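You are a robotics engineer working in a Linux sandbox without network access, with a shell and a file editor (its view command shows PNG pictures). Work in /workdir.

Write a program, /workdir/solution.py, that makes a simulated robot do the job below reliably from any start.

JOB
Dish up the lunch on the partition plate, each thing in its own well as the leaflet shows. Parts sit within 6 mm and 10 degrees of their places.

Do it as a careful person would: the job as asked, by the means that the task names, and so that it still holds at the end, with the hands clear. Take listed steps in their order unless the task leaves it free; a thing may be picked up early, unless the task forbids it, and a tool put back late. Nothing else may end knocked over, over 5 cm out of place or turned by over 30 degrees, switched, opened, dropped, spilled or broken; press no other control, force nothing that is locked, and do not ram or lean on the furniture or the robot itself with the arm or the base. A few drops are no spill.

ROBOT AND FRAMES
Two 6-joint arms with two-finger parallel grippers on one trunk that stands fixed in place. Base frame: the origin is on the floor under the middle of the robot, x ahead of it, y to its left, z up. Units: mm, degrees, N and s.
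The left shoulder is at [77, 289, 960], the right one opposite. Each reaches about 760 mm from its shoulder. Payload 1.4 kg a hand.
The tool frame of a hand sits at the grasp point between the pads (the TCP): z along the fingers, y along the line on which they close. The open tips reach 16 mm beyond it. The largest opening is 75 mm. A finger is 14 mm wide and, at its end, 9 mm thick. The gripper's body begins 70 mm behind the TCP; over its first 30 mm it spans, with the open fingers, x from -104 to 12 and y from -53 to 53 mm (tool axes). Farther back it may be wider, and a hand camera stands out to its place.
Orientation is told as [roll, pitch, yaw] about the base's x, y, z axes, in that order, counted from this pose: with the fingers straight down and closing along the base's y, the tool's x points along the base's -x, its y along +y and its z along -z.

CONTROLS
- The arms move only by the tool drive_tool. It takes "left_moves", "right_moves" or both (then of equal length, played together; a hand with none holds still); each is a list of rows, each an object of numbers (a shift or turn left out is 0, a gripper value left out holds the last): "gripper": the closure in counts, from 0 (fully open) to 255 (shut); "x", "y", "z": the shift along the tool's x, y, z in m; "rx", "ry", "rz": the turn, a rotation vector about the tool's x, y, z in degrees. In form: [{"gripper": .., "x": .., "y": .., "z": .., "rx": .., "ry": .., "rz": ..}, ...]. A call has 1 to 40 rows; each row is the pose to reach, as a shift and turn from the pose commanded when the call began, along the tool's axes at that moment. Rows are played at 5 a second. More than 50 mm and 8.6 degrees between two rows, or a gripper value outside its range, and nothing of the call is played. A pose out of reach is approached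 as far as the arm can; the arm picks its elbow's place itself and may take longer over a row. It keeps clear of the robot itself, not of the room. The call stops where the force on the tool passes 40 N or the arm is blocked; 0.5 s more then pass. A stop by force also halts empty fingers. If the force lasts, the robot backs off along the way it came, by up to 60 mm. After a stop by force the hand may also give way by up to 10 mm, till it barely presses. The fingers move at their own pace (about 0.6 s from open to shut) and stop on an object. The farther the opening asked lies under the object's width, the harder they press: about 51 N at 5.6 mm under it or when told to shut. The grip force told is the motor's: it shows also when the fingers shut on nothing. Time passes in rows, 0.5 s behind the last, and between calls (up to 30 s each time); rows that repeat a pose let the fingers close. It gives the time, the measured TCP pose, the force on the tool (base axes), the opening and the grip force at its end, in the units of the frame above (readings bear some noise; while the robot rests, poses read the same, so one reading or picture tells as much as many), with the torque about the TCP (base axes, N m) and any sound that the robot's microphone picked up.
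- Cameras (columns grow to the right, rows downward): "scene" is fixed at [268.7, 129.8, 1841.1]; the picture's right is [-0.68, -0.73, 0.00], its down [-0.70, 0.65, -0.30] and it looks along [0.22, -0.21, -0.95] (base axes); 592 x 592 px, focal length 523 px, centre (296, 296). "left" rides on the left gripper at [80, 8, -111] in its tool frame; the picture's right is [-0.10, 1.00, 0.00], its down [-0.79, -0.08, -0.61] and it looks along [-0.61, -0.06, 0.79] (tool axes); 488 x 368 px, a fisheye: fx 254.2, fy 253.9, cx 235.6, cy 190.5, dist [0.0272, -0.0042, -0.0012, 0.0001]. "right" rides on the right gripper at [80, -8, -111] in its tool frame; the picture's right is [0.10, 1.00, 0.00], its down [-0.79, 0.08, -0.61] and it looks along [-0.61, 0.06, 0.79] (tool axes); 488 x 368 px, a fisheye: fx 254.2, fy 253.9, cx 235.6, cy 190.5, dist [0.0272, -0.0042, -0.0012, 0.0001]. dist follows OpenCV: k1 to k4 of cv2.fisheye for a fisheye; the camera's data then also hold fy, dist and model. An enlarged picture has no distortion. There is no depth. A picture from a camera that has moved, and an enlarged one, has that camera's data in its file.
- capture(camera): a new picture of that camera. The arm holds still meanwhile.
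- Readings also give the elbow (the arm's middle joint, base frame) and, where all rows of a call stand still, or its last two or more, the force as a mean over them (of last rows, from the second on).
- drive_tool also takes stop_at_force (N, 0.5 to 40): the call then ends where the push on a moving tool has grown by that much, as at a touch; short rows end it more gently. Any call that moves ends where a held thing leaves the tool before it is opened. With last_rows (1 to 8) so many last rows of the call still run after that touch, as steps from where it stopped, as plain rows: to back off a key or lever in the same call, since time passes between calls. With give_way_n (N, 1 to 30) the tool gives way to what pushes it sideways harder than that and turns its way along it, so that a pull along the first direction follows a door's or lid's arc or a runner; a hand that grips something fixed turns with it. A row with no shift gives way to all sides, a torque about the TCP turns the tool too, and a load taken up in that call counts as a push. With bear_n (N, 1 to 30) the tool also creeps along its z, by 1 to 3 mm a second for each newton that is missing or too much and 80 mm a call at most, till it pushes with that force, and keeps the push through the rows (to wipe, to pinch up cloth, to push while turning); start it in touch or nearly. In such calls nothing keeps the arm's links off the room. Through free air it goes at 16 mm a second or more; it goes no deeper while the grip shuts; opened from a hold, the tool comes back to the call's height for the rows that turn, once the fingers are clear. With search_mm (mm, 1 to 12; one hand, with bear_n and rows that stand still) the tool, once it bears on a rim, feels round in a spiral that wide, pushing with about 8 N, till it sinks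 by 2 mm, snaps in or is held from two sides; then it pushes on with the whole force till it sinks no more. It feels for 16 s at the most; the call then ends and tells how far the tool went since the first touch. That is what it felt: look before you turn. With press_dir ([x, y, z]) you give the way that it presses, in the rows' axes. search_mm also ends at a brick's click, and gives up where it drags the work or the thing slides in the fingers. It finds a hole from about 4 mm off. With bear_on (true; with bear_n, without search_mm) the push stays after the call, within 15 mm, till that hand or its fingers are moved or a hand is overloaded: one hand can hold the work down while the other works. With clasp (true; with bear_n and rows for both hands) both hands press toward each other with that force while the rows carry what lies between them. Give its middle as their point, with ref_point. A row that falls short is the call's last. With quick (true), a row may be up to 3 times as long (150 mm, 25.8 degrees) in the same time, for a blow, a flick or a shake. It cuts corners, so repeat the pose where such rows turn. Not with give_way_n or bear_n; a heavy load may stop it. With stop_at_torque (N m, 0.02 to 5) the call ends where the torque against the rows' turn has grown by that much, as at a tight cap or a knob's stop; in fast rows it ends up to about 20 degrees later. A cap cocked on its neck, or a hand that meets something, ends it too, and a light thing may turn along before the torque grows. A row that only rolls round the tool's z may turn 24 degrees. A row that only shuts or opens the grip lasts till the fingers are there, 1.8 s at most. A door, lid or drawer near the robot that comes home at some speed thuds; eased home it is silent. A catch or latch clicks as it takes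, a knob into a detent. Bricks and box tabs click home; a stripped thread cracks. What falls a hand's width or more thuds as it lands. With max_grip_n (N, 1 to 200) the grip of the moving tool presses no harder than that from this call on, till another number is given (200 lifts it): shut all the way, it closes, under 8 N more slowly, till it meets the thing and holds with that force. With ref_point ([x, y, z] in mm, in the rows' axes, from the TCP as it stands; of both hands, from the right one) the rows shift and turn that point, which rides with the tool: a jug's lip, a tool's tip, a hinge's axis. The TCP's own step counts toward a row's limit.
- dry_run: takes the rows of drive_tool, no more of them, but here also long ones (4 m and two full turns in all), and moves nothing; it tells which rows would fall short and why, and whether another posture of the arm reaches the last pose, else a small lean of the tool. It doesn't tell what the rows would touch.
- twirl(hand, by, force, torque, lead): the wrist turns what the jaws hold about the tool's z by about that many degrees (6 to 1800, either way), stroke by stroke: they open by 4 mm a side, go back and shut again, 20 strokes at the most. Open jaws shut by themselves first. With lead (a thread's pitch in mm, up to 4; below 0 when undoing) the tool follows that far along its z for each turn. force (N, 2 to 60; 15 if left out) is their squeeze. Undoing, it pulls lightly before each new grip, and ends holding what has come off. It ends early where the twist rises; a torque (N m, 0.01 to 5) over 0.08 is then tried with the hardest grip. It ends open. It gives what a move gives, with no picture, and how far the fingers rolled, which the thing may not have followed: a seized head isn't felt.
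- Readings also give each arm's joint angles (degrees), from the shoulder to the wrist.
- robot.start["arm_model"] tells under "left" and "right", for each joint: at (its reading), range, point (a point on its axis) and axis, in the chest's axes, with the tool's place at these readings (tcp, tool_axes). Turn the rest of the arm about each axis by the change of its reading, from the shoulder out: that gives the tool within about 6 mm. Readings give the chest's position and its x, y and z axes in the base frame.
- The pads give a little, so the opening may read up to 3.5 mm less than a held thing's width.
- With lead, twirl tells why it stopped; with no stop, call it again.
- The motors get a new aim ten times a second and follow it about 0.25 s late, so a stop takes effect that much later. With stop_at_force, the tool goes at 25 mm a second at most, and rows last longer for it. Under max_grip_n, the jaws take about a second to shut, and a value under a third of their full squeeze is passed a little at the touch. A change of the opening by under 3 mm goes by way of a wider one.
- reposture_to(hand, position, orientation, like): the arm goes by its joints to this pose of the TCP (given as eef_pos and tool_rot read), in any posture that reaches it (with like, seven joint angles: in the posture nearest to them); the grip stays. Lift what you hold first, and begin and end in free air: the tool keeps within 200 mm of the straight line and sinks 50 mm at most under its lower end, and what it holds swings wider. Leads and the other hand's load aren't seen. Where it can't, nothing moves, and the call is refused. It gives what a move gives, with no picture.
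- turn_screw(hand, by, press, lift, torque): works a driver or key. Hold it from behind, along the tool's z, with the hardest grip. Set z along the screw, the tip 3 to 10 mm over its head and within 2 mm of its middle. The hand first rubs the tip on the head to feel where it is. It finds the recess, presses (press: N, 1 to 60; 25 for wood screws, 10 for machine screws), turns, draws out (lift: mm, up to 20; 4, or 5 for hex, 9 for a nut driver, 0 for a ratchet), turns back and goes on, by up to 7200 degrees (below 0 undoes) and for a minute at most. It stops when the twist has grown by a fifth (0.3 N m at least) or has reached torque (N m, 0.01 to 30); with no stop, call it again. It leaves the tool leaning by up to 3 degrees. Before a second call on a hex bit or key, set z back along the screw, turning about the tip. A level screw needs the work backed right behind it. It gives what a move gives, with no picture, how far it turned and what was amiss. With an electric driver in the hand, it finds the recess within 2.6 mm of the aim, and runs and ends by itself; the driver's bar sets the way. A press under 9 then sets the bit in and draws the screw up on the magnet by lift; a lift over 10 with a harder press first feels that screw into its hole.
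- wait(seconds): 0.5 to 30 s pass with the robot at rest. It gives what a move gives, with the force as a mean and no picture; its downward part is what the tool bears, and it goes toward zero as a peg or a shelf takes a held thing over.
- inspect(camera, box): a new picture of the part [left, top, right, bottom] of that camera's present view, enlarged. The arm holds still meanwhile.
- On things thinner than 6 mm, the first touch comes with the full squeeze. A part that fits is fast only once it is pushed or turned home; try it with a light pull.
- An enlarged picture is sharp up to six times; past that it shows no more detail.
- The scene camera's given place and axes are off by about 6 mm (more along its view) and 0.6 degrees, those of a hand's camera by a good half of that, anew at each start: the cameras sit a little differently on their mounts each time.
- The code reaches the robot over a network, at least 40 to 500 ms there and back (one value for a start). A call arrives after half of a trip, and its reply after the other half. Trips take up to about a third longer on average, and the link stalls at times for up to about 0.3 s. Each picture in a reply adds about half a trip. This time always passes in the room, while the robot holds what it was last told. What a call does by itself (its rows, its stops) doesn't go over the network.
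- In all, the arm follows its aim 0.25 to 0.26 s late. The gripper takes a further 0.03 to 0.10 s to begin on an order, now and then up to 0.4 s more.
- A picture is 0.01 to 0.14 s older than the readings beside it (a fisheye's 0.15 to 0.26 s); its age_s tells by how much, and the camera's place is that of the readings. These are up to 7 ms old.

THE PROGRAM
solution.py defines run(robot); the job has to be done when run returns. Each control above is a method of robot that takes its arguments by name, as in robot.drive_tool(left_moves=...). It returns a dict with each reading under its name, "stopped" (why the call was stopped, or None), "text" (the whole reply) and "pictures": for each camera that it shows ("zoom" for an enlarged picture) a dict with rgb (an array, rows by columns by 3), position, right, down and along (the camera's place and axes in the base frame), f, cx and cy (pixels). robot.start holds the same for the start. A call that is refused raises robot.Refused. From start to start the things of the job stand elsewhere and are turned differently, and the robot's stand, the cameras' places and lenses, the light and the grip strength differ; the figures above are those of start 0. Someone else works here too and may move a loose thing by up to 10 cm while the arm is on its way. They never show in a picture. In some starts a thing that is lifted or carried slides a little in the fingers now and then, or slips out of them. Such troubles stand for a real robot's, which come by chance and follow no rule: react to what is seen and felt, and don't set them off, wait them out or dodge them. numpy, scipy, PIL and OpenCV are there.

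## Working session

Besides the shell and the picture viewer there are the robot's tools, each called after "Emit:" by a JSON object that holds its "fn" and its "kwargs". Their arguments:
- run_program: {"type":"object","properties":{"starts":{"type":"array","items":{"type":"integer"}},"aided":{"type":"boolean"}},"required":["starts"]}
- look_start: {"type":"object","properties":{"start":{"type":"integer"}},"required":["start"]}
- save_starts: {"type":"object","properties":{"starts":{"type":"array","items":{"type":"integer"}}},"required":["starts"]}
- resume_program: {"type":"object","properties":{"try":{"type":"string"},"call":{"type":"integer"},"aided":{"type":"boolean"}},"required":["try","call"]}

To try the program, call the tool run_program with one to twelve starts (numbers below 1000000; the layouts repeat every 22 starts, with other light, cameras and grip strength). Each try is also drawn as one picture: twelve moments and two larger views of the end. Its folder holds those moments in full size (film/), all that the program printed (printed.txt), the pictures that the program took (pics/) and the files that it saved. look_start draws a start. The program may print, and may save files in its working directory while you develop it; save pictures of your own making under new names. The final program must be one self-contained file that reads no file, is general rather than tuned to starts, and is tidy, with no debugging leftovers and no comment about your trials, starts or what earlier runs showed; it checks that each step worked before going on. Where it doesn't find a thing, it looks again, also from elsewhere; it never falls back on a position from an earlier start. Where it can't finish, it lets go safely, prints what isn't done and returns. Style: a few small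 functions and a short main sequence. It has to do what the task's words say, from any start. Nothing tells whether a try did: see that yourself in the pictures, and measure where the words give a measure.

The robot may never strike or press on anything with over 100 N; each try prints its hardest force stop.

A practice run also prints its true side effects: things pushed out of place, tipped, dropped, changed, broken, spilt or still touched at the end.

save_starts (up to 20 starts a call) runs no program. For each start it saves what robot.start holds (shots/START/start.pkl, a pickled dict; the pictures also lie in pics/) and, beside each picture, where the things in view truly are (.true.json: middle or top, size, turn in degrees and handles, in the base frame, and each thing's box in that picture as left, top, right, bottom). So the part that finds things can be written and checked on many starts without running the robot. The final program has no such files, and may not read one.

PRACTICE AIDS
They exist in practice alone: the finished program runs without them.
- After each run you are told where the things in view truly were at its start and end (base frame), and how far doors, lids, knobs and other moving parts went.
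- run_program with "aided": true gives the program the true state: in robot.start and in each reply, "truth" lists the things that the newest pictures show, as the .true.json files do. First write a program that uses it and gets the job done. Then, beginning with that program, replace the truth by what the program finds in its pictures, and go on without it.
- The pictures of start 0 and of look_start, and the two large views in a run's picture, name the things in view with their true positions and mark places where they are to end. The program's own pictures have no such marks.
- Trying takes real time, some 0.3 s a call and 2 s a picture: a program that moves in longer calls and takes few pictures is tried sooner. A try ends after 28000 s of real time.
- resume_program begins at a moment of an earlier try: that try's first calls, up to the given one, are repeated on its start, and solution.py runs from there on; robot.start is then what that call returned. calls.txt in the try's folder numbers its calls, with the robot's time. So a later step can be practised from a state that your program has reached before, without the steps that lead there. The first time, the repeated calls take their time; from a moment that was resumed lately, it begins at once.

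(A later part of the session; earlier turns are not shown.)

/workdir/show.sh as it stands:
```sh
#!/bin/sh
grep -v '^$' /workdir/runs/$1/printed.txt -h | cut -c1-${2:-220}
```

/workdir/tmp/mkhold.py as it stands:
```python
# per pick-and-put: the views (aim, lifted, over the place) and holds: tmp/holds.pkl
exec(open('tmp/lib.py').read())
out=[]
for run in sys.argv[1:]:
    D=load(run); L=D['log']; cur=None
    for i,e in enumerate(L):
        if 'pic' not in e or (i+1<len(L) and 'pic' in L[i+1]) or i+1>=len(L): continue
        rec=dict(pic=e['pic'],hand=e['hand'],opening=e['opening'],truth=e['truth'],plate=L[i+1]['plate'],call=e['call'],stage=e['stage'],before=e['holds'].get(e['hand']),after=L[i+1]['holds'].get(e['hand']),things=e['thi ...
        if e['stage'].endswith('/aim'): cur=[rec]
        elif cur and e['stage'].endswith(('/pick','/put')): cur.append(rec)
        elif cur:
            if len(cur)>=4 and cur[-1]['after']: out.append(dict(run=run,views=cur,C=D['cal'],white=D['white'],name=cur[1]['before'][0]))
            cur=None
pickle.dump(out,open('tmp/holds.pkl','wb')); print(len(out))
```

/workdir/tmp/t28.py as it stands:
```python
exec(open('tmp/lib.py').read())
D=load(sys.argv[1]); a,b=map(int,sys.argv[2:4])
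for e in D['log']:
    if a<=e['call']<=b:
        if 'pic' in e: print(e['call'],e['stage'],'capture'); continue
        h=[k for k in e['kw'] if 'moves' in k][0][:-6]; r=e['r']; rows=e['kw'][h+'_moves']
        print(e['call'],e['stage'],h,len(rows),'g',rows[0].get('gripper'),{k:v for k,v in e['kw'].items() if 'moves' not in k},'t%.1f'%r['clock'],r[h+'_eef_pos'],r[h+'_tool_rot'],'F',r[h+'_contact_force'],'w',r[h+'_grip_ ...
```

```bash
cd /workdir && export OMP_NUM_THREADS=1; cat tmp/t41.py; cat tmp/mkset.py; cat tmp/bench.py; python3 tmp/t41.py 015_start4 68 76 rasam 60; cp tmp/o.png tmp/o1.png;  python3 tmp/t41.py 015_start6 69 77 rasam 60
```

```text
exec(open('tmp/lib.py').read())
run,a,b,key=sys.argv[1],int(sys.argv[2]),int(sys.argv[3]),sys.argv[4]
half=float(sys.argv[5]) if len(sys.argv)>5 else 80
D=load(run+'/../'+run if 0 else run); ims=[]
for e in D['caps']:
    if a<=e['call']<=b:
        v=vw(D,e); T=truths(e,key)
        P=[p for n,p,_ in e['things'] if n==KN[key].name and p is not None]
        if not T and not P: continue
        W=e['plate']@inv(true_plate(e['truth'])) if any('plate' in t['name'] for t in e['truth']) else np.eye(4)
        c=min([carry(W,np.array([t['centre']]))[0] for t in T],key=lambda c:norm(c-v.tool[:3,3])) if T else KN[key].middle(P[0])
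        im,A=crop(v,c,half,240)
        for p in P: over(im,A,v,p,KN[key].curves)
        cv2.putText(im,f"{e['call']} {e['stage'].split('/')[-1]}",(3,12),0,0.4,(255,255,0),1)
        print(e['call'],e['stage'],[(t['centre'],t['tilt'],t['yaw']) for t in T],e['opening'])
        ims.append(im)
sheet('tmp/o.png',ims[:24],6)
# groups of views taken for one look, with the truth: tmp/set.pkl
exec(open('tmp/lib.py').read())
out=[]
for run in sys.argv[1:]:
    D=load(run); groups=[]; cur=[]; L=D['log']; W=None
    for i,e in enumerate(L):
        if 'pic' not in e: continue
        if i+1<len(L) and 'pic' in L[i+1]: continue
        if e['stage'].endswith('/locate') and e['truth']:
            if cur and (e['call']-cur[-1]['call']>3 or e['hand']!=cur[-1]['hand'] or len(cur)==2): groups.append(cur); cur=[]
            cur.append(e)
        elif cur: groups.append(cur); cur=[]
    n=0; seen={}
    for g in groups:
        if len(g)<2 or frameW(g[-1]) is None: continue
        V=[vw(D,e) for e in g]; W=frameW(g[-1]); plate=g[-1]['plate']
        for t in g[-1]['truth']:
            key=NAMES.get(t['name'][:5])
            if not key: continue
            c=carry(W,np.array([t['centre']]))[0]
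            if max(norm(v.pixels(c[None])[0]-[240,110]) for v in V)>75: continue
            if not any(norm(np.array(u['centre'])-t['centre'])<1.5 for u in truths(g[0],key)): continue
            above=[u for u in truths(g[-1],key) if norm(np.array(u['centre'][:2])-t['centre'][:2])<20 and u['centre'][2]>t['centre'][2]+5]
            if above: continue
            ident=(key,tuple(t['centre'])); seen[ident]=seen.get(ident,0)+1
            if seen[ident]>3: continue
            loc=carry(inv(plate),c[None])[0]; on=abs(loc[0])<135 and abs(loc[1])<180
            below=[u for u in truths(g[-1],key) if norm(np.array(u['centre'][:2])-t['centre'][:2])<20 and u['centre'][2]<t['centre'][2]-5]
            ctx='stack' if below else ('well' if t['centre'][2]-KN[key].height/2<757 else 'plate') if on else 'mat'
            if key=='tumbler' and t['tilt']>45: ctx='lying-'+('plate' if on else 'mat')
            out.append(dict(run=run,call=g[-1]['call'],key=key,ctx=ctx,t=t,W=W,plate=plate,tplate=true_plate(g[-1]['truth']),things=g[-1]['things'],
                views=[dict(pic=e['pic'],hand=e['hand'],opening=e['opening']) for e in g],C=D['cal'],white=D['white'])); n+=1
    print(run,n)
pickle.dump(out,open('tmp/set.pkl','wb'))
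from collections import Counter
print(sorted(Counter((o['key'],o['ctx']) for o in out).items()))
exec(open('tmp/lib.py').read())
import os
if os.environ.get('PATCH'): exec(open(os.environ['PATCH']).read())
keys=sys.argv[1].split(',') if len(sys.argv)>1 and sys.argv[1]!='all' else list(KN)
verbose=len(sys.argv)>2
SET=[o for o in pickle.load(open('tmp/set.pkl','rb')) if o['key'] in keys]
rng=np.random.default_rng(1); R={}; ims=[]
for o in SET:
    kind,t,W=KN[o['key']],o['t'],o['W']; V=setviews(o); c=carry(W,np.array([t['centre']]))[0]
    on=o['ctx'] in('well','stack','plate','lying-plate')
    plate=o['plate']
    if on:  # as update() does
        T=Table.__new__(Table); T.plate=plate; T.things=[Thing(BYNAME[n],None,pose=p) for n,p,_ in o['things']]
        T.refit_plate(V); plate=T.plate; c=carry(plate@inv(o['tplate']),np.array([t['centre']]))[0]
    if o['ctx'].startswith('lying'): g=W@lying_truth(t)
    elif kind is SPOON: g=shift(*c)@turn('z',t['yaw']+90+bearing(W[:3,0]))@shift(z=-7.5)
    else: g=shift(*c-UP*kind.height/2)
    g=shift(*rng.normal(size=2)*2.5)@g
    if kind is SPOON: g=min([p for n,p,_ in o['things'] if n=='spoon'],key=lambda p:0)
    if on and o['ctx']!='plate':
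        x=min([x for x in lunch() if x.kind is kind],key=lambda x:norm(kind.middle(plate@x.well)-c)); x.seat=x.well
        if o['ctx'].startswith('lying'): x.seat=shift(*WELLS['rice'][:2],-10)@turn('z',bearing((inv(plate)@g)[:3,2]))@LYING
        x.pose=plate@x.seat
        if x.under:
            lo=min([u for u in o['things'] if u[0]==kind.name and u[1] is not None],key=lambda u:norm(u[1][:3,3]-(plate@x.under.well)[:3,3])); x.under.pose=plate@inv(o['plate'])@lo[1]
            if os.environ.get('NOMINAL'): x.under.pose=plate@x.under.well
        if x.under: x.under.seat=x.under.well
        f=T.reexamine(V,x)
    else: f=examine(V,kind,g)
    e=kind.middle(f.pose)-c; ts=slant(f.pose)
    cm=colour_match(V,kind,f.pose)
    R.setdefault((o['key'],o['ctx']),[]).append([f.score,cm,norm(e[:2]),e[2],abs(ts-t['tilt'])])
    if verbose and (sys.argv[2]=='all' or o['ctx'] in sys.argv[2].split(',')):
        print(len(ims)//2,o['run'],o['call'],o['ctx'],'%.2f col %.2f'%(f.score,cm),e,'t%.0f/%d'%(ts,t['tilt']))
        for v in V:
            im,A=crop(v,c,kind.radius*1.5+8+kind.length+(15 if kind is TUMBLER else 0),190); over(im,A,v,f.pose,[k for k in kind.curves if k.shows(v,f.pose)]) if not os.environ.get('RAW') else 0
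            cv2.putText(im,str(len(ims)//2),(3,12),0,0.4,(255,255,0),1); ims.append(im)
for k,r in sorted(R.items()):
    r=np.array(r); print('%-8s %-12s n%2d score min %.2f med %.2f | col min %.2f | xy med %.1f max %.1f | z med %.1f max %.1f | tilt max %.0f'%(*k,len(r),r[:,0].min(),np.median(r[:,0]),r[:,1].min(),np.median(r[:,2]),r[:,2].max(),np.median(r[:,3]),abs(r[:,3]).max(),r[:,4].max()))
if ims: sheet('tmp/o.png',ims[:40],8)
68 /survey/sweep [([323.0, 306.0, 766.0], 23, 54.0)] 75.0
70 /survey/locate [([323.0, 306.0, 766.0], 23, 54.0)] 75.0
72 /survey/locate [([323.0, 306.0, 766.0], 23, 54.0)] 75.0
74 /survey/locate [([323.0, 306.0, 766.0], 23, 54.0)] 75.0
76 /survey/locate [([323.0, 306.0, 766.0], 23, 54.0)] 75.0
69 /survey/sweep [([219.0, 260.0, 765.0], 19, -42.0)] 75.5
71 /survey/locate [([219.0, 260.0, 765.0], 19, -42.0)] 75.5
73 /survey/locate [([219.0, 260.0, 765.0], 19, -42.0)] 75.5
75 /survey/locate [([219.0, 260.0, 765.0], 19, -42.0)] 75.5
76 /survey/locate [([219.0, 260.0, 765.0], 19, -42.0)] 75.5
```

View /workdir/tmp/o1.png

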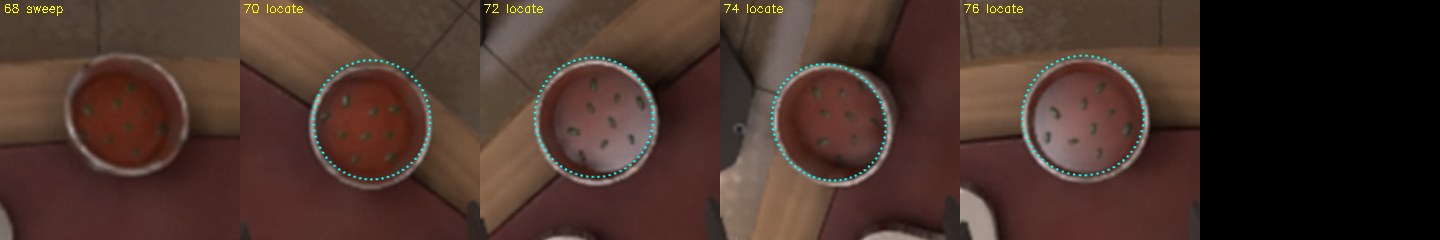

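View /workdir/tmp/o.png

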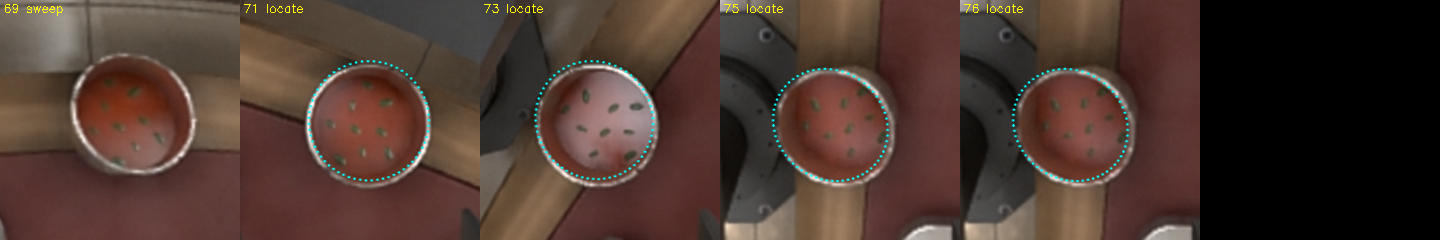

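```bash
cd /workdir && export OMP_NUM_THREADS=1; python3 tmp/t41.py 015_start7 591 625 ball 40 | cut -c1-120 | head -24; cp tmp/o.png tmp/o1.png;  python3 tmp/t41.py 015_start11 536 544 ball 40 | cut -c1-120; ./show.sh 015_start7 | sed -n '/^\[59[0-9]/,/^\[66/p' | cut -c1-140
```

```text
593 /locate [([210.0, -223.0, 756.0], 0, -141.0), ([284.0, 212.0, 770.0], 0, 65.0)] 75.0
595 /locate [([210.0, -223.0, 756.0], 0, -141.0), ([284.0, 212.0, 770.0], 0, 65.0)] 75.0
597 /locate [([210.0, -223.0, 756.0], 0, -141.0), ([284.0, 212.0, 770.0], 0, 65.0)] 75.0
599 /locate [([210.0, -223.0, 756.0], 0, -141.0), ([284.0, 212.0, 770.0], 0, 65.0)] 75.0
601 /locate [([210.0, -223.0, 756.0], 0, -141.0), ([284.0, 212.0, 770.0], 0, 65.0)] 75.0
603 /locate [([210.0, -223.0, 756.0], 0, -141.0), ([284.0, 212.0, 770.0], 0, 65.0)] 75.0
605 /locate [([210.0, -223.0, 756.0], 0, -141.0), ([284.0, 212.0, 770.0], 0, 65.0)] 75.0
607 /pick/aim [([210.0, -223.0, 756.0], 0, -141.0), ([284.0, 212.0, 770.0], 0, 65.0)] 75.0
610 /recover [([210.0, -223.0, 756.0], 0, -141.0), ([284.0, 212.0, 770.0], 0, 65.0)] 75.0
612 /recover [([210.0, -223.0, 756.0], 0, -141.0), ([284.0, 212.0, 770.0], 0, 65.0)] 75.0
614 /locate [([210.0, -223.0, 756.0], 0, -141.0), ([284.0, 212.0, 770.0], 0, 65.0)] 75.0
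616 /locate [([210.0, -223.0, 756.0], 0, -141.0), ([284.0, 212.0, 770.0], 0, 65.0)] 75.0
618 /pick/aim [([210.0, -223.0, 756.0], 0, -141.0), ([284.0, 212.0, 770.0], 0, 65.0)] 75.0
621 /recover [([210.0, -223.0, 756.0], 0, -141.0), ([284.0, 212.0, 770.0], 0, 65.0)] 75.0
623 /recover [([210.0, -223.0, 756.0], 0, -141.0), ([284.0, 212.0, 770.0], 0, 65.0)] 75.0
625 /recover [([210.0, -223.0, 756.0], 0, -141.0), ([284.0, 212.0, 770.0], 0, 65.0)] 75.0
536 /locate [([568.0, -58.0, 766.0], 0, 138.0), ([276.0, 206.0, 770.0], 0, -113.0)] 74.8
538 /locate [([568.0, -58.0, 766.0], 0, 138.0), ([276.0, 206.0, 770.0], 0, -113.0)] 74.8
540 /locate [([568.0, -58.0, 766.0], 0, 138.0), ([276.0, 206.0, 770.0], 0, -113.0)] 74.8
542 /locate [([568.0, -58.0, 766.0], 0, 138.0), ([276.0, 206.0, 770.0], 0, -113.0)] 74.8
543 /locate [([568.0, -58.0, 766.0], 0, 138.0), ([276.0, 206.0, 770.0], 0, -113.0)] 74.8
[595 1382s] located sesame ball 0.74 [282.9 214.6 779.9] t99 err [-2.1 -2.2  5.8] t0 off [-2.6 -0.1  5.8] NOT
sesame ball: no grip has room and is in reach
[599 1395s]   not seen sesame ball
[605 1410s] located sesame ball 0.57 [ 217.9 -222.6  757.8] t0 err [ 4.2 -4.  -0.6] t0
[605 1410s]   plan right [ 217.9 -222.6  767.5] [  0.  -0. -10.] well
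sesame ball: it is not where it was
[616 1442s] located sesame ball 0.61 [ 217.7 -222.   756.5] t0 err [1.9 1.  0.5] t0
[616 1442s]   plan right [ 217.7 -222.   767.5] [  0.  -0. -10.] well
sesame ball: it is not where it was
[629 1473s] located sesame ball 0.56 [ 218.2 -222.   757.4] t0 err [1.3 0.2 1.4] t0
[629 1473s]   plan right [ 218.2 -222.   767.5] [ -0.  -0. -10.] well
sesame ball: it is not where it was
[640 1499s] located sesame ball 0.58 [ 215.9 -222.7  760.3] t0 err [-0.1 -0.5  4.3] t0
[640 1499s]   plan right [ 215.9 -222.7  768.3] [ -0.  -0. -10.] well
sesame ball: it is not where it was
[651 1526s] located sesame ball 0.56 [ 217.5 -222.2  758. ] t0 err [ 1.8 -0.2  2. ] t0
[651 1526s]   plan right [ 217.5 -222.2  767.5] [  0.  -0. -10.] well
sesame ball: it is not where it was
[662 1552s] located sesame ball 0.56 [ 216.7 -222.6  758.8] t0 err [0.8 0.  2.8] t0
```

View /workdir/tmp/o1.png

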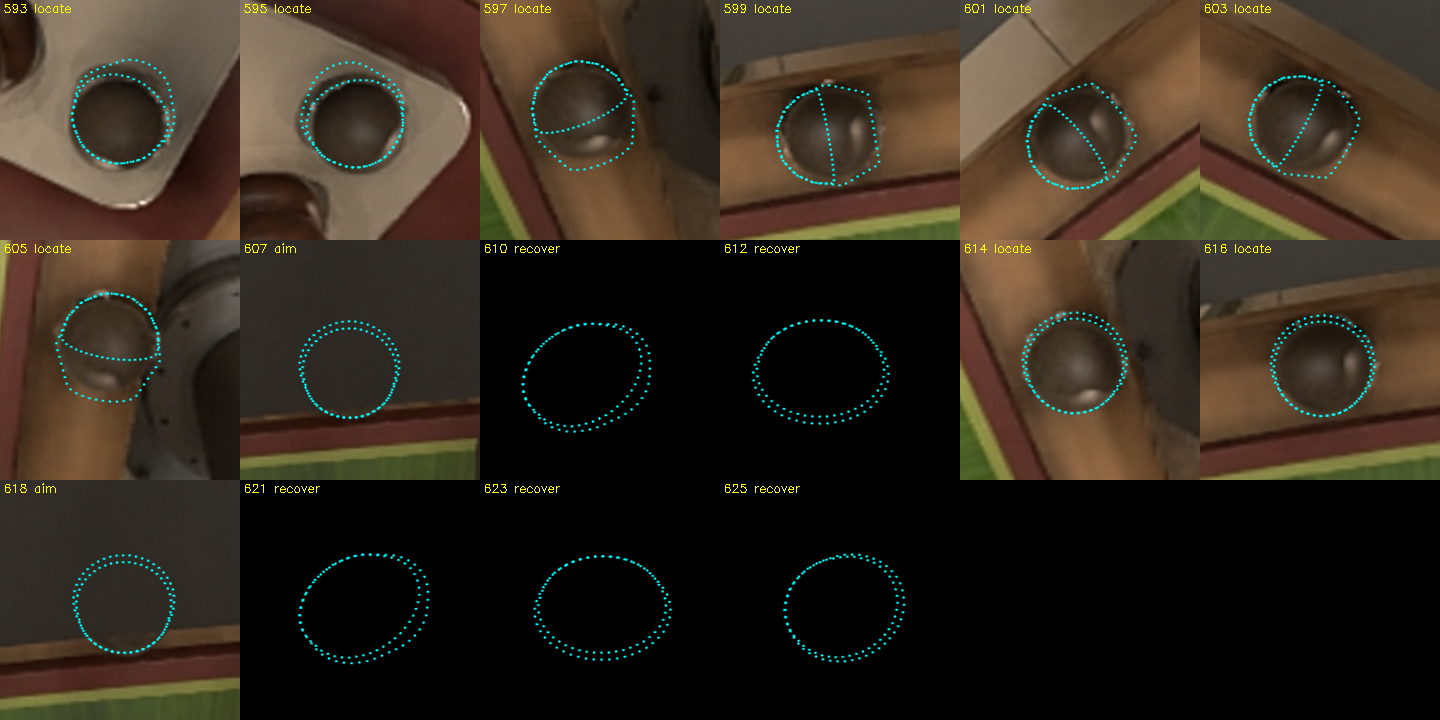

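View /workdir/tmp/o.png

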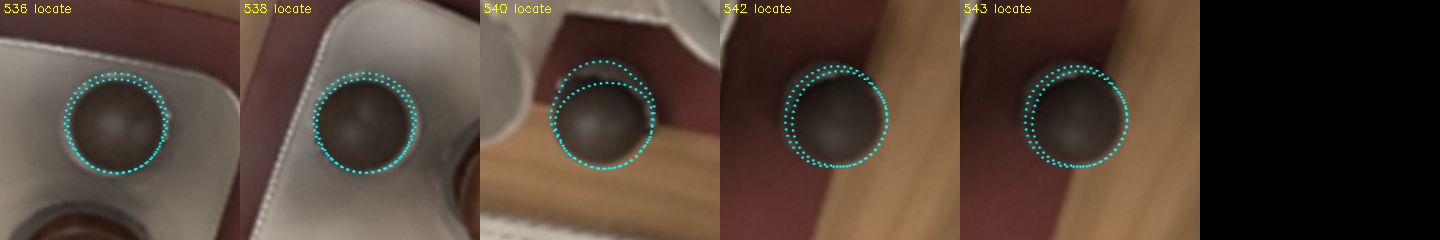

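```bash
cd /workdir && export OMP_NUM_THREADS=1; python3 tmp/t41.py 015_start0 231 263 tumbler 75 | cut -c1-120 | head -24; ./show.sh 015_start0 | sed -n '/^\[229/,/^\[255/p;/^\[499/,/^\[56/p' | cut -c1-140
```

```text
231 /pick/aim [([784.0, 233.0, 766.0], 85, -43.0)] 75.0
240 /pick [([785.0, 232.0, 790.0], 85, -51.0)] 46.4
242 /put [([531.0, -28.0, 826.0], 88, -145.0)] 46.4
243 /put [([531.0, -28.0, 826.0], 88, -145.0)] 46.4
245 /put [([531.0, -32.0, 798.0], 87, -145.0)] 46.4
246 /put [([531.0, -32.0, 798.0], 87, -145.0)] 46.4
252 /locate [([540.0, -28.0, 780.0], 85, -156.0)] 74.6
254 /locate [([540.0, -28.0, 780.0], 85, -156.0)] 74.6
255 /locate [([540.0, -28.0, 780.0], 85, -156.0)] 74.6
257 /locate [([540.0, -28.0, 780.0], 85, -156.0)] 74.6
258 /locate [([540.0, -28.0, 780.0], 85, -156.0)] 74.6
260 /locate [([540.0, -28.0, 780.0], 85, -156.0)] 74.6
262 /locate [([540.0, -28.0, 780.0], 85, -156.0)] 74.6
[229 584s] located tumbler 0.96 [771.4 201.8 764.6] t83 err [ 2.8 -2.9 -0.6] t85
[229 584s]   plan left [737.7 200.  769.5] [  2.5 -54.8   0.8] rest [-21.8  34.7  13.2] -75
[231 597s]   aim [ 1.2 -1.5 -0.7]
[240 609s]   hold 46.4 [-19.4   0.1  28.3] 0.96 [771.4 200.6 789.2] t84 err [ 1.9 -3.   0. ] t85
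[243 618s]   hold 46.4 [-18.3  -1.5  29.3] 0.96 [502.6 -47.7 826. ] t86 err [-2.6 -1.8  0.7] t88
[246 621s]   hold 46.4 [-18.9   1.8  29.2] 0.96 [506.7 -49.9 797.9] t86 err [ 2.4  1.5 -0.2] t87
[255 645s]   not seen tumbler
[499 1331s] located tumbler 0.64 [ 774.3 -371.6  775.3] t88 err [ 259.1 -324.7   -3.6] t85
tumbler: no grip has room and is in reach
[504 1356s] located rice bowl 0.88 [712.5 316.8 769.6] t0 err [ 1.8 -2.  -0. ] t0
[504 1356s]   plan left [670.7 276.6 796.5] [ 15.5 -39.  -49.9] well
[507 1359s]   aim [-1.2  2.4 -0.1]
[516 1368s]   hold 1.2 [27.8 47.6 33.9] 0.88 [693.2 318.4 777.8] t8 err [ 2.5 -1.2  1.1] t8
rice bowl: it is not seen in the fingers
[530 1416s] located rice bowl 0.83 [712.9 320.6 769.9] t0 err [ 3.2  1.4 -1.1] t0
[530 1416s]   plan left [686.6 269.  796.3] [ 16.7 -43.8 -31.7] well
[532 1420s]   aim [-1.8 -2.2 -0.5]
rice bowl: it is not seen in the fingers
[550 1458s] located rice bowl 0.84 [716.7 315.3 770.5] t0 err [ 2.8  1.9 -0.5] t0
[550 1458s]   plan left [668.1 346.9 796.9] [-16.7 -43.8  61.7] well
[553 1468s]   aim [-1.1 -1.9 -0.6]
rice bowl: it is not seen in the fingers
[574 1510s] located rice bowl 0.80 [714.6 315.6 770.3] t0 err [ 2.4  2.1 -0.7] t0
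[574 1510s]   plan left [688.3 264.  796.6] [ 16.7 -43.8 -31.7] well
[576 1514s]   aim [-1.9 -1.9 -1. ]
[584 1522s]   hold 0.8 [25.8 48.8 39.1] 0.80 [704.4 307.7 775.4] t7 err [ 4.6  1.6 -0.6] t7
rice bowl: it is not seen in the fingers
[599 1571s] located rice bowl 0.78 [720.6 313.4 769.7] t0 err [ 2.8  2.4 -1.3] t0
[599 1571s]   plan left [685.8 267.1 796. ] [ 16.7 -43.8 -41.7] well
[601 1574s]   aim [-1.3 -1.6 -0.2]
rice bowl: it is not seen in the fingers
[620 1612s] located rice bowl 0.83 [720.3 307.2 770.1] t0 err [ 2.8  2.2 -0.9] t0
[620 1612s]   plan left [685.5 260.9 796.5] [ 16.7 -43.8 -41.7] well
[622 1616s]   aim [-1.6 -1.7 -1. ]
rice bowl: it is not seen in the fingers
[641 1655s] located rice bowl 0.81 [720.4 302.5 769.9] t0 err [ 3.   0.4 -1.1] t0
[641 1655s]   plan left [685.6 256.3 796.3] [ 16.7 -43.8 -41.7] well
[643 1658s]   aim [-1.9 -0.8 -1. ]
rice bowl: it is not seen in the fingers
[663 1698s] located rice bowl 0.80 [722.3 298.2 770. ] t0 err [ 3.3  0.8 -1. ] t0
[663 1698s]   plan left [679.9 337.7 796.4] [-16.7 -43.8  51.7] well
[665 1707s]   aim [-1.1 -0.9 -0.8]
rice bowl: it is not seen in the fingers
[685 1749s] located rice bowl 0.79 [723.  301.3 769.7] t0 err [ 2.8  2.1 -1.3] t0
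[685 1749s]   plan left [680.7 340.8 796. ] [-16.7 -43.8  51.7] well
[687 1758s]   aim [-1.5 -0.9 -0.4]
rice bowl: it is not seen in the fingers
[706 1801s] located spice powder cup 1.01 [ 602.8 -304.4  761.3] t0 err [ 2.1 -0.7 -1.7] t0
[706 1801s]   plan right [ 600.2 -304.4  778. ] [ -0. -25.   0.] well
[708 1807s]   aim [ 0.6  1.4 -1.4]
[716 1816s]   hold 56.7 [ 3.5  0.  14.9] 1.01 [ 603.1 -303.6  784.6] t0 err [ 2.4  0.2 -2.4] t0
[718 1820s]   hold 56.7 [ 3.6  0.3 14.8] 1.01 [ 532.8 -186.6  816.3] t1 err [-1.3  1.9  0.3] t1
[720 1823s]   hold 56.7 [ 3.5  0.5 14.8] 1.01 [ 536.7 -183.7  785.9] t0 err [-1.5 -0.1 -0.1] t1
[728 1841s] located spice powder cup 1.05 [ 537.6 -186.6  765.9] t0 err [ 0.4  0.2 -0.1] t0 off [ 1.  -0.8  0. ] OK
[732 1855s] located cashew cup 1.04 [ 595.1 -471.5  760.3] t0 err [-0.7 -4.6 -2. ] t0
[732 1855s]   plan right [ 592.1 -471.5  776.8] [  0. -30.  -0.] well
[734 1861s]   aim [ 1.6  1.1 -0.9]
[741 1869s]   hold 56.0 [ 6.1  1.4 14.7] 1.04 [ 594.4 -468.6  782.6] t1 err [ 0.5 -1.8 -1.6] t0
[743 1877s]   hold 55.5 [ 6.   0.3 15.5] 1.04 [ 459.9 -183.4  815.2] t2 err [-4.4  0.8  2.2] t1
[745 1879s]   hold 55.5 [ 6.1  0.2 14.7] 1.04 [ 457.4 -182.   786.8] t1 err [-2.3 -1.5  1.5] t0
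[753 1897s] located cashew cup 1.14 [ 462.8 -181.2  765.6] t0 err [ 0.4 -0.2 -0.1] t0 off [ 1.9 -0.1  0. ] OK
[757 1909s] located vadai 0.92 [ 351.6 -309.9  758.9] t0 err [-3.  -1.6  1.1] t0
[757 1909s]   plan right [ 349.2 -303.3  767.8] [  0. -45. -70.] well
[759 1915s]   aim [-1.   0.9  2.6]
[766 1924s]   hold 50.7 [ 1.6  0.1 10.4] 0.92 [ 349.8 -309.2  786.3] t1 err [-3.9 -0.9  3.5] t0
[769 1935s]   hold 50.7 [ 1.4 -0.2 10.5] 0.92 [547.6  83.9 821.5] t1 err [ 2.3  1.4 -0.4] t1
[771 1938s]   hold 50.7 [ 1.4 -0.2 10.5] 0.92 [547.   87.1 790.4] t0 err [ 2.9  0.4 -0.9] t0
[782 1967s] located vadai 0.97 [546.   82.1 763.1] t0 err [ 1.4 -1.2  0.5] t0 off [-1.9 -2.2 -0. ] OK
[787 1984s] located jaggery cake 0.80 [ 370.4 -423.8  759.8] t0 err [-3.9 -1.1  2.6] t0
[787 1984s]   plan right [ 371.1 -419.6  771.2] [  -0.  -30. -100.] well
[789 1989s]   aim [-0.5  1.7 -0.5]
[796 1998s]   hold 51.9 [ 2.2  0.3 13.5] 0.80 [ 368.9 -422.2  781.9] t1 err [-4.4  0.5  1.7] t0
[799 2011s]   hold 51.9 [ 2.3  0.5 13.3] 0.80 [471.1  86.4 819.8] t1 err [0.6 2.9 1.1] t1
[801 2014s]   hold 51.9 [ 2.2  0.1 13.3] 0.80 [471.   90.3 786.2] t1 err [-0.4 -0.2  0.9] t1
[809 2033s] located jaggery cake 0.94 [471.8  89.6 762.2] t0 err [ 0.9 -0.3  0. ] t0 off [-1.5  0.7  0. ] OK
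[813 2047s] located vadai 0.93 [ 482.6 -466.1  754.8] t0 err [-0.7 -4.9 -4.1] t0
[813 2047s]   plan right [ 479.  -472.2  767. ] [  0. -45.  60.] well
[816 2058s]   aim [-3.1 -0.1  1.9]
[825 2068s]   hold 52.4 [ 2.9  0.6 12.7] 0.93 [ 478.  -465.8  780.6] t2 err [-5.3 -5.6 -1.2] t0
[828 2081s]   hold 52.4 [ 2.9 -0.2 13.6] 0.93 [547.4  83.3 832.3] t2 err [ 0.  1. -1.] t1
[830 2084s]   hold 52.4 [ 3.   0.2 13.4] 0.93 [545.6  85.  797.4] t0 err [ 0.7 -1.   0.1] t1
[841 2114s] located vadai 1.12 [546.4  83.7 782.1] t0 err [ 0.7 -1.   0.5] t0 off [-0.7  0.1 -0. ] OK
[846 2132s] located jaggery cake 0.99 [ 504.8 -294.9  760.1] t0 err [-2.7 -0.9  2.7] t0
[846 2132s]   plan right [ 502.2 -299.4  771.1] [  0. -35.  60.] well
[848 2141s]   aim [-0.7 -1.7 -3. ]
[855 2150s]   hold 52.4 [ 2.1  0.2 12.8] 0.99 [ 503.3 -296.   779.8] t1 err [-4.2 -2.   0.4] t0
[857 2159s]   hold 52.4 [ 2.  -2.1 12.8] 0.99 [470.5  85.5 827.5] t2 err [-0.2 -0.3  0.8] t1
[859 2162s]   hold 52.4 [ 2.1  0.1 12.9] 0.99 [470.1  91.9 794.7] t2 err [0.3 0.2 0.9] t2
[869 2190s] located jaggery cake 1.23 [473.5  88.1 778. ] t0 err [ 0.2 -0.6 -0. ] t0 off [ 1.5  0.1 -0. ] OK
[874 2209s] located spoon 0.92 [ 543.3 -377.5  757.5] t1 err [-2.2 -2.5  0.4] t0
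[874 2209s]   plan right [ 524.4 -374.3  771.2] [  0.4 -14.6 -10.1] well
[876 2214s]   aim [-0.8  1.8 -0.9]
[885 2224s]   hold 11.2 [-14.9   0.1  18.5] 0.92 [ 541.8 -375.2  778.6] t1 err [-2.8 -1.2 -0.5] t0
[888 2235s]   hold 11.2 [-15.1   0.4  18.1] 0.92 [403.2 -45.5 818.5] t1 err [-1.9  0.9  2.5] t0
[890 2238s]   hold 11.2 [-14.7   0.2  19.4] 0.92 [403.4 -41.8 784.6] t1 err [ 0.3 -1.5  0.9] t0
[898 2252s] located spoon 0.94 [404.6 -39.4 760.9] t0 err [0.4 0.5 0.5] t0 off [-0.7  3.5 -0. ] OK
[902 2265s] located sesame ball 0.74 [ 373.7 -499.4  756. ] t0 err [-5.  -4.1  1.1] t0
[902 2265s]   plan right [ 371.6 -503.   769. ] [  0. -25.  60.] well
[905 2275s]   aim [-3.  -3.6  0.6]
[913 2286s]   hold 31.0 [ 1.   0.3 13. ] 0.74 [ 369.7 -501.8  780.8] t0 err [-8.  -7.6  2. ] t1
sesame ball: stopped in row 18 (right hand): the held thing left the tool; the commanded pose is now the measured one
[927 2326s] located sesame ball 0.76 [ 403.4 -468.9  766.4] t0 err [-4.3 -1.9  0.4] t0
[927 2326s]   plan right [ 399.2 -469.7  775.5] [  0. -25.  10.] well
[929 2332s]   aim [-3.5 -1.4  0.6]
[937 2342s]   hold 31.8 [0.  0.4 9.4] 0.76 [ 399.  -470.   791.2] t0 err [-8.6 -2.   2.2] t0
[940 2356s]   hold 31.8 [0.  0.4 9.4] 0.76 [408.5  90.9 825.4] t0 err [-2.2  1.5  2.4] t1
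[942 2359s]   hold 31.8 [0.  0.4 9.4] 0.76 [409.9  92.1 791.3] t0 err [-1.1  1.   1.7] t1
[952 2386s] located sesame ball 0.85 [413.3  90.4 770.5] t0 err [ 0.6 -0.3 -0. ] t0 off [ 1.6 -0.3 -0. ] OK
[957 2403s] located sesame ball 0.94 [ 437.4 -351.6  769.7] t0 err [-4.4 -1.5  3. ] t0
[957 2403s]   plan right [ 437.4 -351.6  777.7] [   0.    0. -110.] well
[959 2408s]   aim [ 0.8  2.7 -1. ]
[967 2418s]   hold 31.8 [-0.4 -0.4  7.2] 0.94 [ 437.6 -349.   792.2] t0 err [-3.1  1.   2.5] t0
[970 2429s]   hold 31.8 [-0.4 -0.4  7.2] 0.94 [ 398.4 -179.2  824.4] t0 err [-3.9  0.9  3.8] t0
[972 2432s]   hold 31.8 [-0.4 -0.4  7.2] 0.94 [ 397.8 -177.5  791.2] t0 err [-1.6  0.7  3.5] t0
[980 2449s] located sesame ball 0.58 [ 399.7 -178.5  769.8] t0 err [-0.6  1.2 -0. ] t0 off [ 1.3  1.2 -0. ] OK
[988 2465s] inspected ['dal cup', 'rasam cup', 'tumbler', 'rice bowl', 'sesame ball']
[993 2483s] located tumbler 0.57 [ 775.4 -371.9  774.7] t86 err [ 270.7 -333.9   -4.6] t85
tumbler: no grip has room and is in reach
[998 2511s] located dal cup 0.98 [623.   91.  772.5] t0 err [ 1.2 -2.7  0.1] t0 off [ 1.   0.3 -0. ] OK
[1003 2528s] located rasam cup 1.08 [617.1  17.2 772.8] t0 err [ 1.5 -2.2  0.1] t0 off [-1.7 -1.1 -0. ] OK
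[1009 2552s] located tumbler 0.56 [ 774.3 -372.6  774.8] t86 err [ 271.2 -334.4   -5. ] t85
tumbler: no grip has room and is in reach
[1014 2579s] located rice bowl 0.81 [722.7 304.6 769.8] t0 err [ 4.4 -1.8 -0.9] t0
[1014 2579s]   plan left [680.3 344.  796.2] [-16.7 -43.8  51.7] well
[1016 2589s]   aim [-0.8  2.1 -0.4]
rice bowl: it is not seen in the fingers
[1034 2631s] located rice bowl 0.81 [723.5 309.6 770.2] t0 err [ 2.5  1.5 -0.8] t0
[1034 2631s]   plan left [681.1 349.1 796.5] [-16.7 -43.8  51.7] well
[1036 2641s]   aim [-1.4  0.3 -0.5]
[1043 2649s]   hold 2.8 [ 26.1 -44.6  31.9] 0.81 [704.3 315.2 779.5] t7 err [-1.9  3.4  1.5] t6
rice bowl: it is not seen in the fingers
[1058 2701s] located rice bowl 0.78 [726.9 310.9 769.3] t0 err [ 2.9  1.8 -1.7] t0
[1058 2701s]   plan left [684.5 350.4 795.6] [-16.7 -43.8  51.7] well
[1060 2710s]   aim [-1.9 -0.6  0.2]
rice bowl: it is not seen in the fingers
[1080 2754s] located rice bowl 0.82 [726.4 314.8 770. ] t0 err [ 2.7  1.7 -1. ] t0
[1080 2754s]   plan left [684.  354.3 796.4] [-16.7 -43.8  51.7] well
[1082 2764s]   aim [-1.4 -1.  -0.5]
rice bowl: it is not seen in the fingers
[1102 2807s] located rice bowl 0.82 [725.7 317.5 770.1] t0 err [ 2.7  1.2 -0.9] t0
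[1102 2807s]   plan left [690.8 271.2 796.5] [ 16.7 -43.8 -41.7] well
[1104 2810s]   aim [-1.5  1.2 -0.8]
rice bowl: it is not seen in the fingers
[1123 2851s] located rice bowl 0.57 [731.  317.3 769.7] t14 err [ 2.   2.3 -1.3] t14
rice bowl: no grip has room and is in reach
[1127 2865s] located sesame ball 0.82 [413.4  90.  771. ] t0 err [ 0.9 -0.2 -0. ] t0 off [ 1.9 -0.1 -0. ] OK
Not done: the tumbler is not seen in its well.
Not done: the rice bowl is not seen in its well.
[1128 2872s] end, real 2401s cpu 347s rss 226
FINAL dal cup [-0.3  2.  -0.2] tilt 0  
FINAL rasam cup [-2.3  1.  -0.2] tilt 0  
FINAL greens cup [ 0.7  0.  -0.2] tilt 0  
FINAL curd cup [ 0.7  0.  -0.2] tilt 0  
FINAL tumbler [-122.3  140.   -12.8] tilt 85  BAD
FINAL rice bowl [207.5 375.   -4. ] tilt 14  BAD
FINAL spice powder cup [ 0.6 -1.   0.2] tilt 0  
FINAL cashew cup [1.5 0.  0.2] tilt 0  
FINAL vadai [-3.4 -1.  -0.5] tilt 0  
FINAL jaggery cake [-2.5  1.   0. ] tilt 0  
FINAL vadai [-1.4  1.1 -0.5] tilt 0  
FINAL jaggery cake [1.3 0.6 0. ] tilt 0  
FINAL spoon [-1.   3.  -0.5] tilt 0 yaw 0 
FINAL sesame ball [1. 0. 0.] tilt 0  
FINAL sesame ball [2. 0. 0.] tilt 0  
```

View /workdir/tmp/o.png

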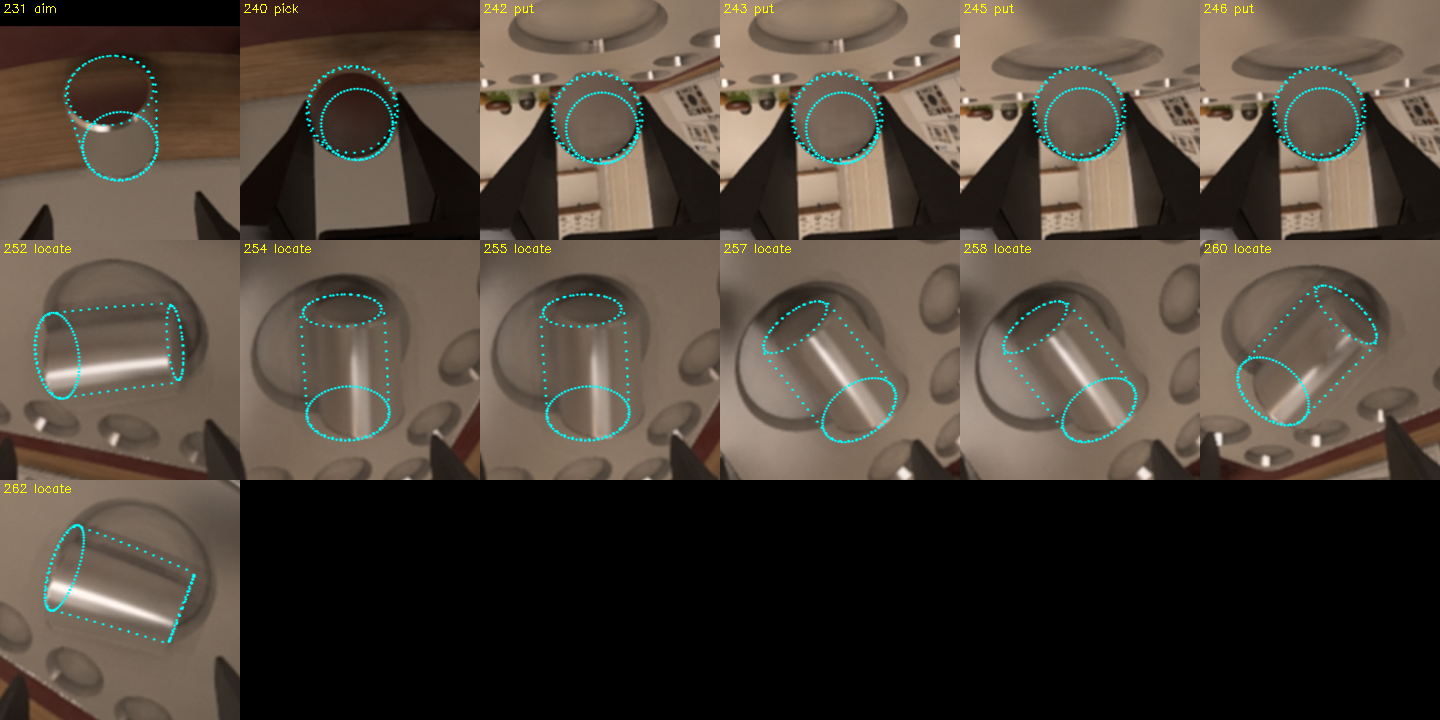

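```bash
cd /workdir && export OMP_NUM_THREADS=1; python3 tmp/t41.py 015_start0 507 545 rice 90 | cut -c1-120 | head -24; python3 tmp/t28.py 015_start0 508 524 | cut -c1-190
```

```text
507 /pick/aim [([719.0, 346.0, 771.0], 0, -173.0)] 72.6
515 /pick [([699.0, 346.0, 778.0], 8, -165.0)] 1.2
516 /pick [([699.0, 346.0, 778.0], 8, -165.0)] 1.2
518 /put [([530.0, -30.0, 830.0], 2, 132.0)] 1.2
519 /put [([530.0, -30.0, 830.0], 2, 132.0)] 1.2
526 /recover [([719.0, 348.0, 771.0], 0, -166.0)] 75.0
528 /locate [([719.0, 348.0, 771.0], 0, -166.0)] 75.0
530 /locate [([719.0, 348.0, 771.0], 0, -166.0)] 75.0
532 /pick/aim [([719.0, 348.0, 771.0], 0, -166.0)] 75.0
539 /pick [([708.0, 339.0, 777.0], 7, -167.0)] 2.4
508 /pick left 2 g 187 {'max_grip_n': 200} t1361.1 [673.7, 299.9, 828.5] [14.7, -41.9, -44.7] F [0.0, 0.3, -0.3] w 20.5 0.0 
509 /pick left 1 g None {} t1362.0 [674.9, 302.9, 824.3] [14.7, -41.5, -44.5] F [-2.0, -0.1, -0.4] w 20.5 0.0 
510 /pick left 1 g None {} t1363.0 [674.3, 303.0, 823.3] [14.4, -41.4, -44.7] F [-3.1, 0.7, 0.5] w 20.5 0.1 
511 /pick left 3 g None {'stop_at_force': 25} t1364.4 [675.7, 305.3, 810.2] [14.4, -41.4, -44.5] F [0.3, 0.5, 0.7] w 20.5 0.0 
512 /pick left 2 g None {'stop_at_force': 25} t1365.5 [676.5, 306.2, 804.0] [14.4, -41.3, -44.4] F [-0.4, -0.5, 0.3] w 20.5 0.1 
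513 /pick left 2 g 255 {'max_grip_n': 200} t1366.8 [681.5, 306.9, 806.0] [16.1, -42.3, -45.8] F [-0.8, 0.2, 2.3] w 1.3 51.2 
514 /pick left 4 g None {} t1368.3 [667.2, 302.4, 818.9] [12.3, -40.5, -42.9] F [0.2, 0.1, -2.4] w 1.2 50.9 
515 /pick capture
516 /pick capture
517 /put left 40 g None {} t1378.2 [469.1, -20.6, 859.5] [24.4, -43.3, -113.6] F [-1.8, 0.8, 1.8] w 1.2 51.4 
518 /put capture
519 /put capture
520 /recover left 39 g None {} t1387.7 [669.6, 300.8, 831.0] [13.6, -41.2, -43.9] F [-0.8, -0.2, -1.2] w 1.2 51.0 
521 /recover left 5 g None {'stop_at_force': 15} t1389.7 [684.4, 307.3, 809.4] [17.2, -42.7, -46.7] F [-2.4, -1.9, -0.3] w 1.2 51.1 
522 /recover/let_go left 2 g 187 {'max_grip_n': 200} t1390.9 [686.9, 307.5, 809.5] [18.1, -43.3, -47.3] F [1.5, 0.1, 0.5] w 20.2 0.1 
523 /recover/let_go left 4 g None {} t1392.5 [684.9, 302.9, 834.9] [18.6, -43.5, -47.8] F [-0.5, 0.1, -0.9] w 20.2 0.1 
524 /recover left 5 g None {} t1394.1 [680.0, 296.0, 865.4] [18.7, -43.7, -47.9] F [1.4, 0.3, -1.4] w 20.2 0.1 
```

View /workdir/tmp/o.png

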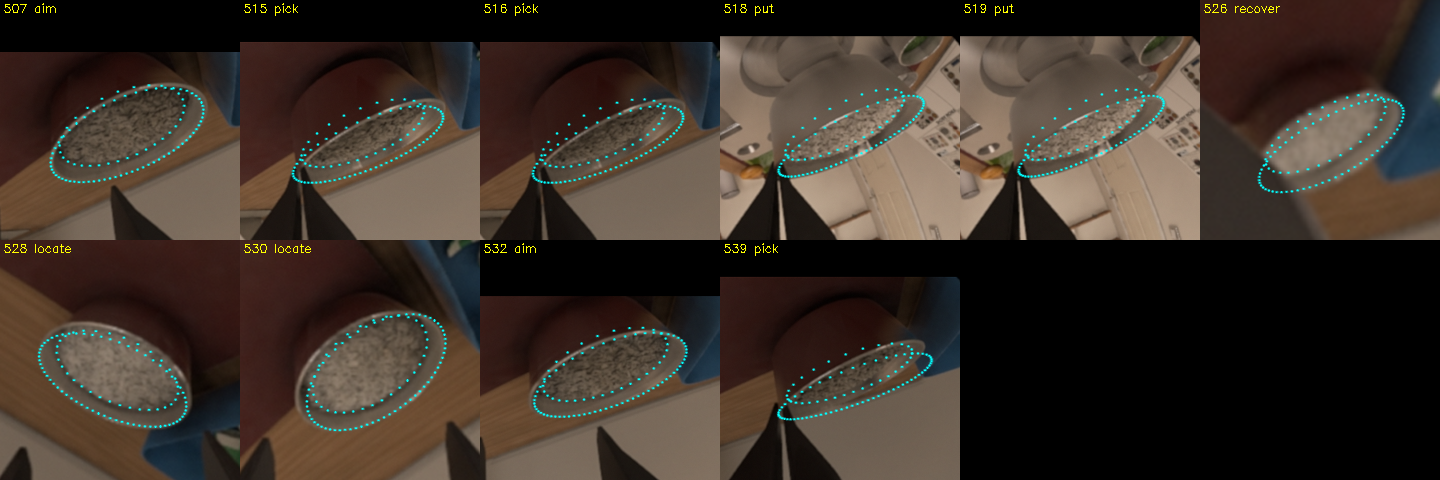

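```bash
cd /workdir && export OMP_NUM_THREADS=1; R=$(cd runs; echo 015_start*); (python3 tmp/mkhold.py $R > tmp/o1.txt; cat tmp/t43.py >> tmp/o1.txt) & python3 tmp/mkset.py $R | tail -1; wait; cat tmp/o1.txt; ls -la tmp/*.pkl | grep -v cal
```

```text
[(('ball', 'mat'), 19), (('ball', 'well'), 11), (('cake', 'mat'), 14), (('cake', 'stack'), 10), (('cake', 'well'), 6), (('cashew', 'mat'), 7), (('cashew', 'well'), 6), (('curd', 'mat'), 6), (('curd', 'plate'), 1), (('curd', 'well'), 7), (('dal', 'mat'), 5), (('dal', 'well'), 8), (('greens', 'mat'), 4), (('greens', 'well'), 7), (('rasam', 'mat'), 14), (('rasam', 'well'), 6), (('rice', 'mat'), 23), (('rice', 'well'), 5), (('spice', 'mat'), 7), (('spice', 'well'), 7), (('spoon', 'mat'), 9), (('spoon', 'well'), 6), (('tumbler', 'lying-mat'), 1), (('tumbler', 'lying-plate'), 4), (('tumbler', 'mat'), 5), (('tumbler', 'well'), 6), (('vadai', 'mat'), 13), (('vadai', 'plate'), 2), (('vadai', 'stack'), 9), (('vadai', 'well'), 6)]
95
# true offsets after each put, and errors of the last in-hand fit, in tool axes
exec(open('tmp/lib.py').read())
WELL={}
for t in lunch(): WELL.setdefault(t.kind.name,[]).append(t.well)
R={}
for run in sys.argv[1:]:
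    D=load(run); L=D['log']; last=None
    for i,e in enumerate(L):
        if 'pic' in e and e['stage'].endswith('/put') and e['holds']: last=e; post=L[i+1]
        if 'pic' in e and last and not e['stage'].endswith('/put') and e['truth']:
            name,hold=post['holds'].get(last['hand'],(None,None)); l,last=last,None
            if not name or not e['stage'].endswith('locate') or frameW(e) is None: continue
            kind=BYNAME[name]; key=[k for k in KN if KN[k] is kind][0]; v=vw(D,l)
            P=true_plate(e['truth']); tool=inv(post['plate'])@v.tool
            C=[carry(inv(P),np.array([t['centre']]))[0] for t in truths(e,key)]
            if not C: continue
            mid=carry(tool@inv(hold),UP[None]*kind.height/2)[0]
            j=np.argmin([norm((c-mid)*[1,1,.3]) for c in C]); c=C[j]
            d=min([c-kind.middle(w) for w in WELL[name]],key=norm)
            if norm(d)>25: continue
            ch=min([carry(inv(true_plate(l['truth'])),np.array([t['centre']]))[0] for t in truths(l,key)],key=lambda c:norm(c-mid))
            Z=turn('z',bearing(tool[:3,1])-90)[:3,:3]
            R.setdefault(name,[]).append(f"{run[4:]:8s}{e['call']:5d} lean {slant(tool@DOWN):3.0f} final {np.round(d@Z,1)} t{truths(e,key)[j]['tilt']}  held-err {np.round((mid-ch)@Z,1)}")
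for n in R:
    print(n); [print('   ',x) for x in R[n][:14]]
-rw-r--r-- 1 agent agent 207991820 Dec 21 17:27 tmp/holds.pkl
-rw-r--r-- 1 agent agent 242372388 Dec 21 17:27 tmp/set.pkl
-rw-r--r-- 1 agent agent  34614528 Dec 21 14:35 tmp/set_ball.pkl
```

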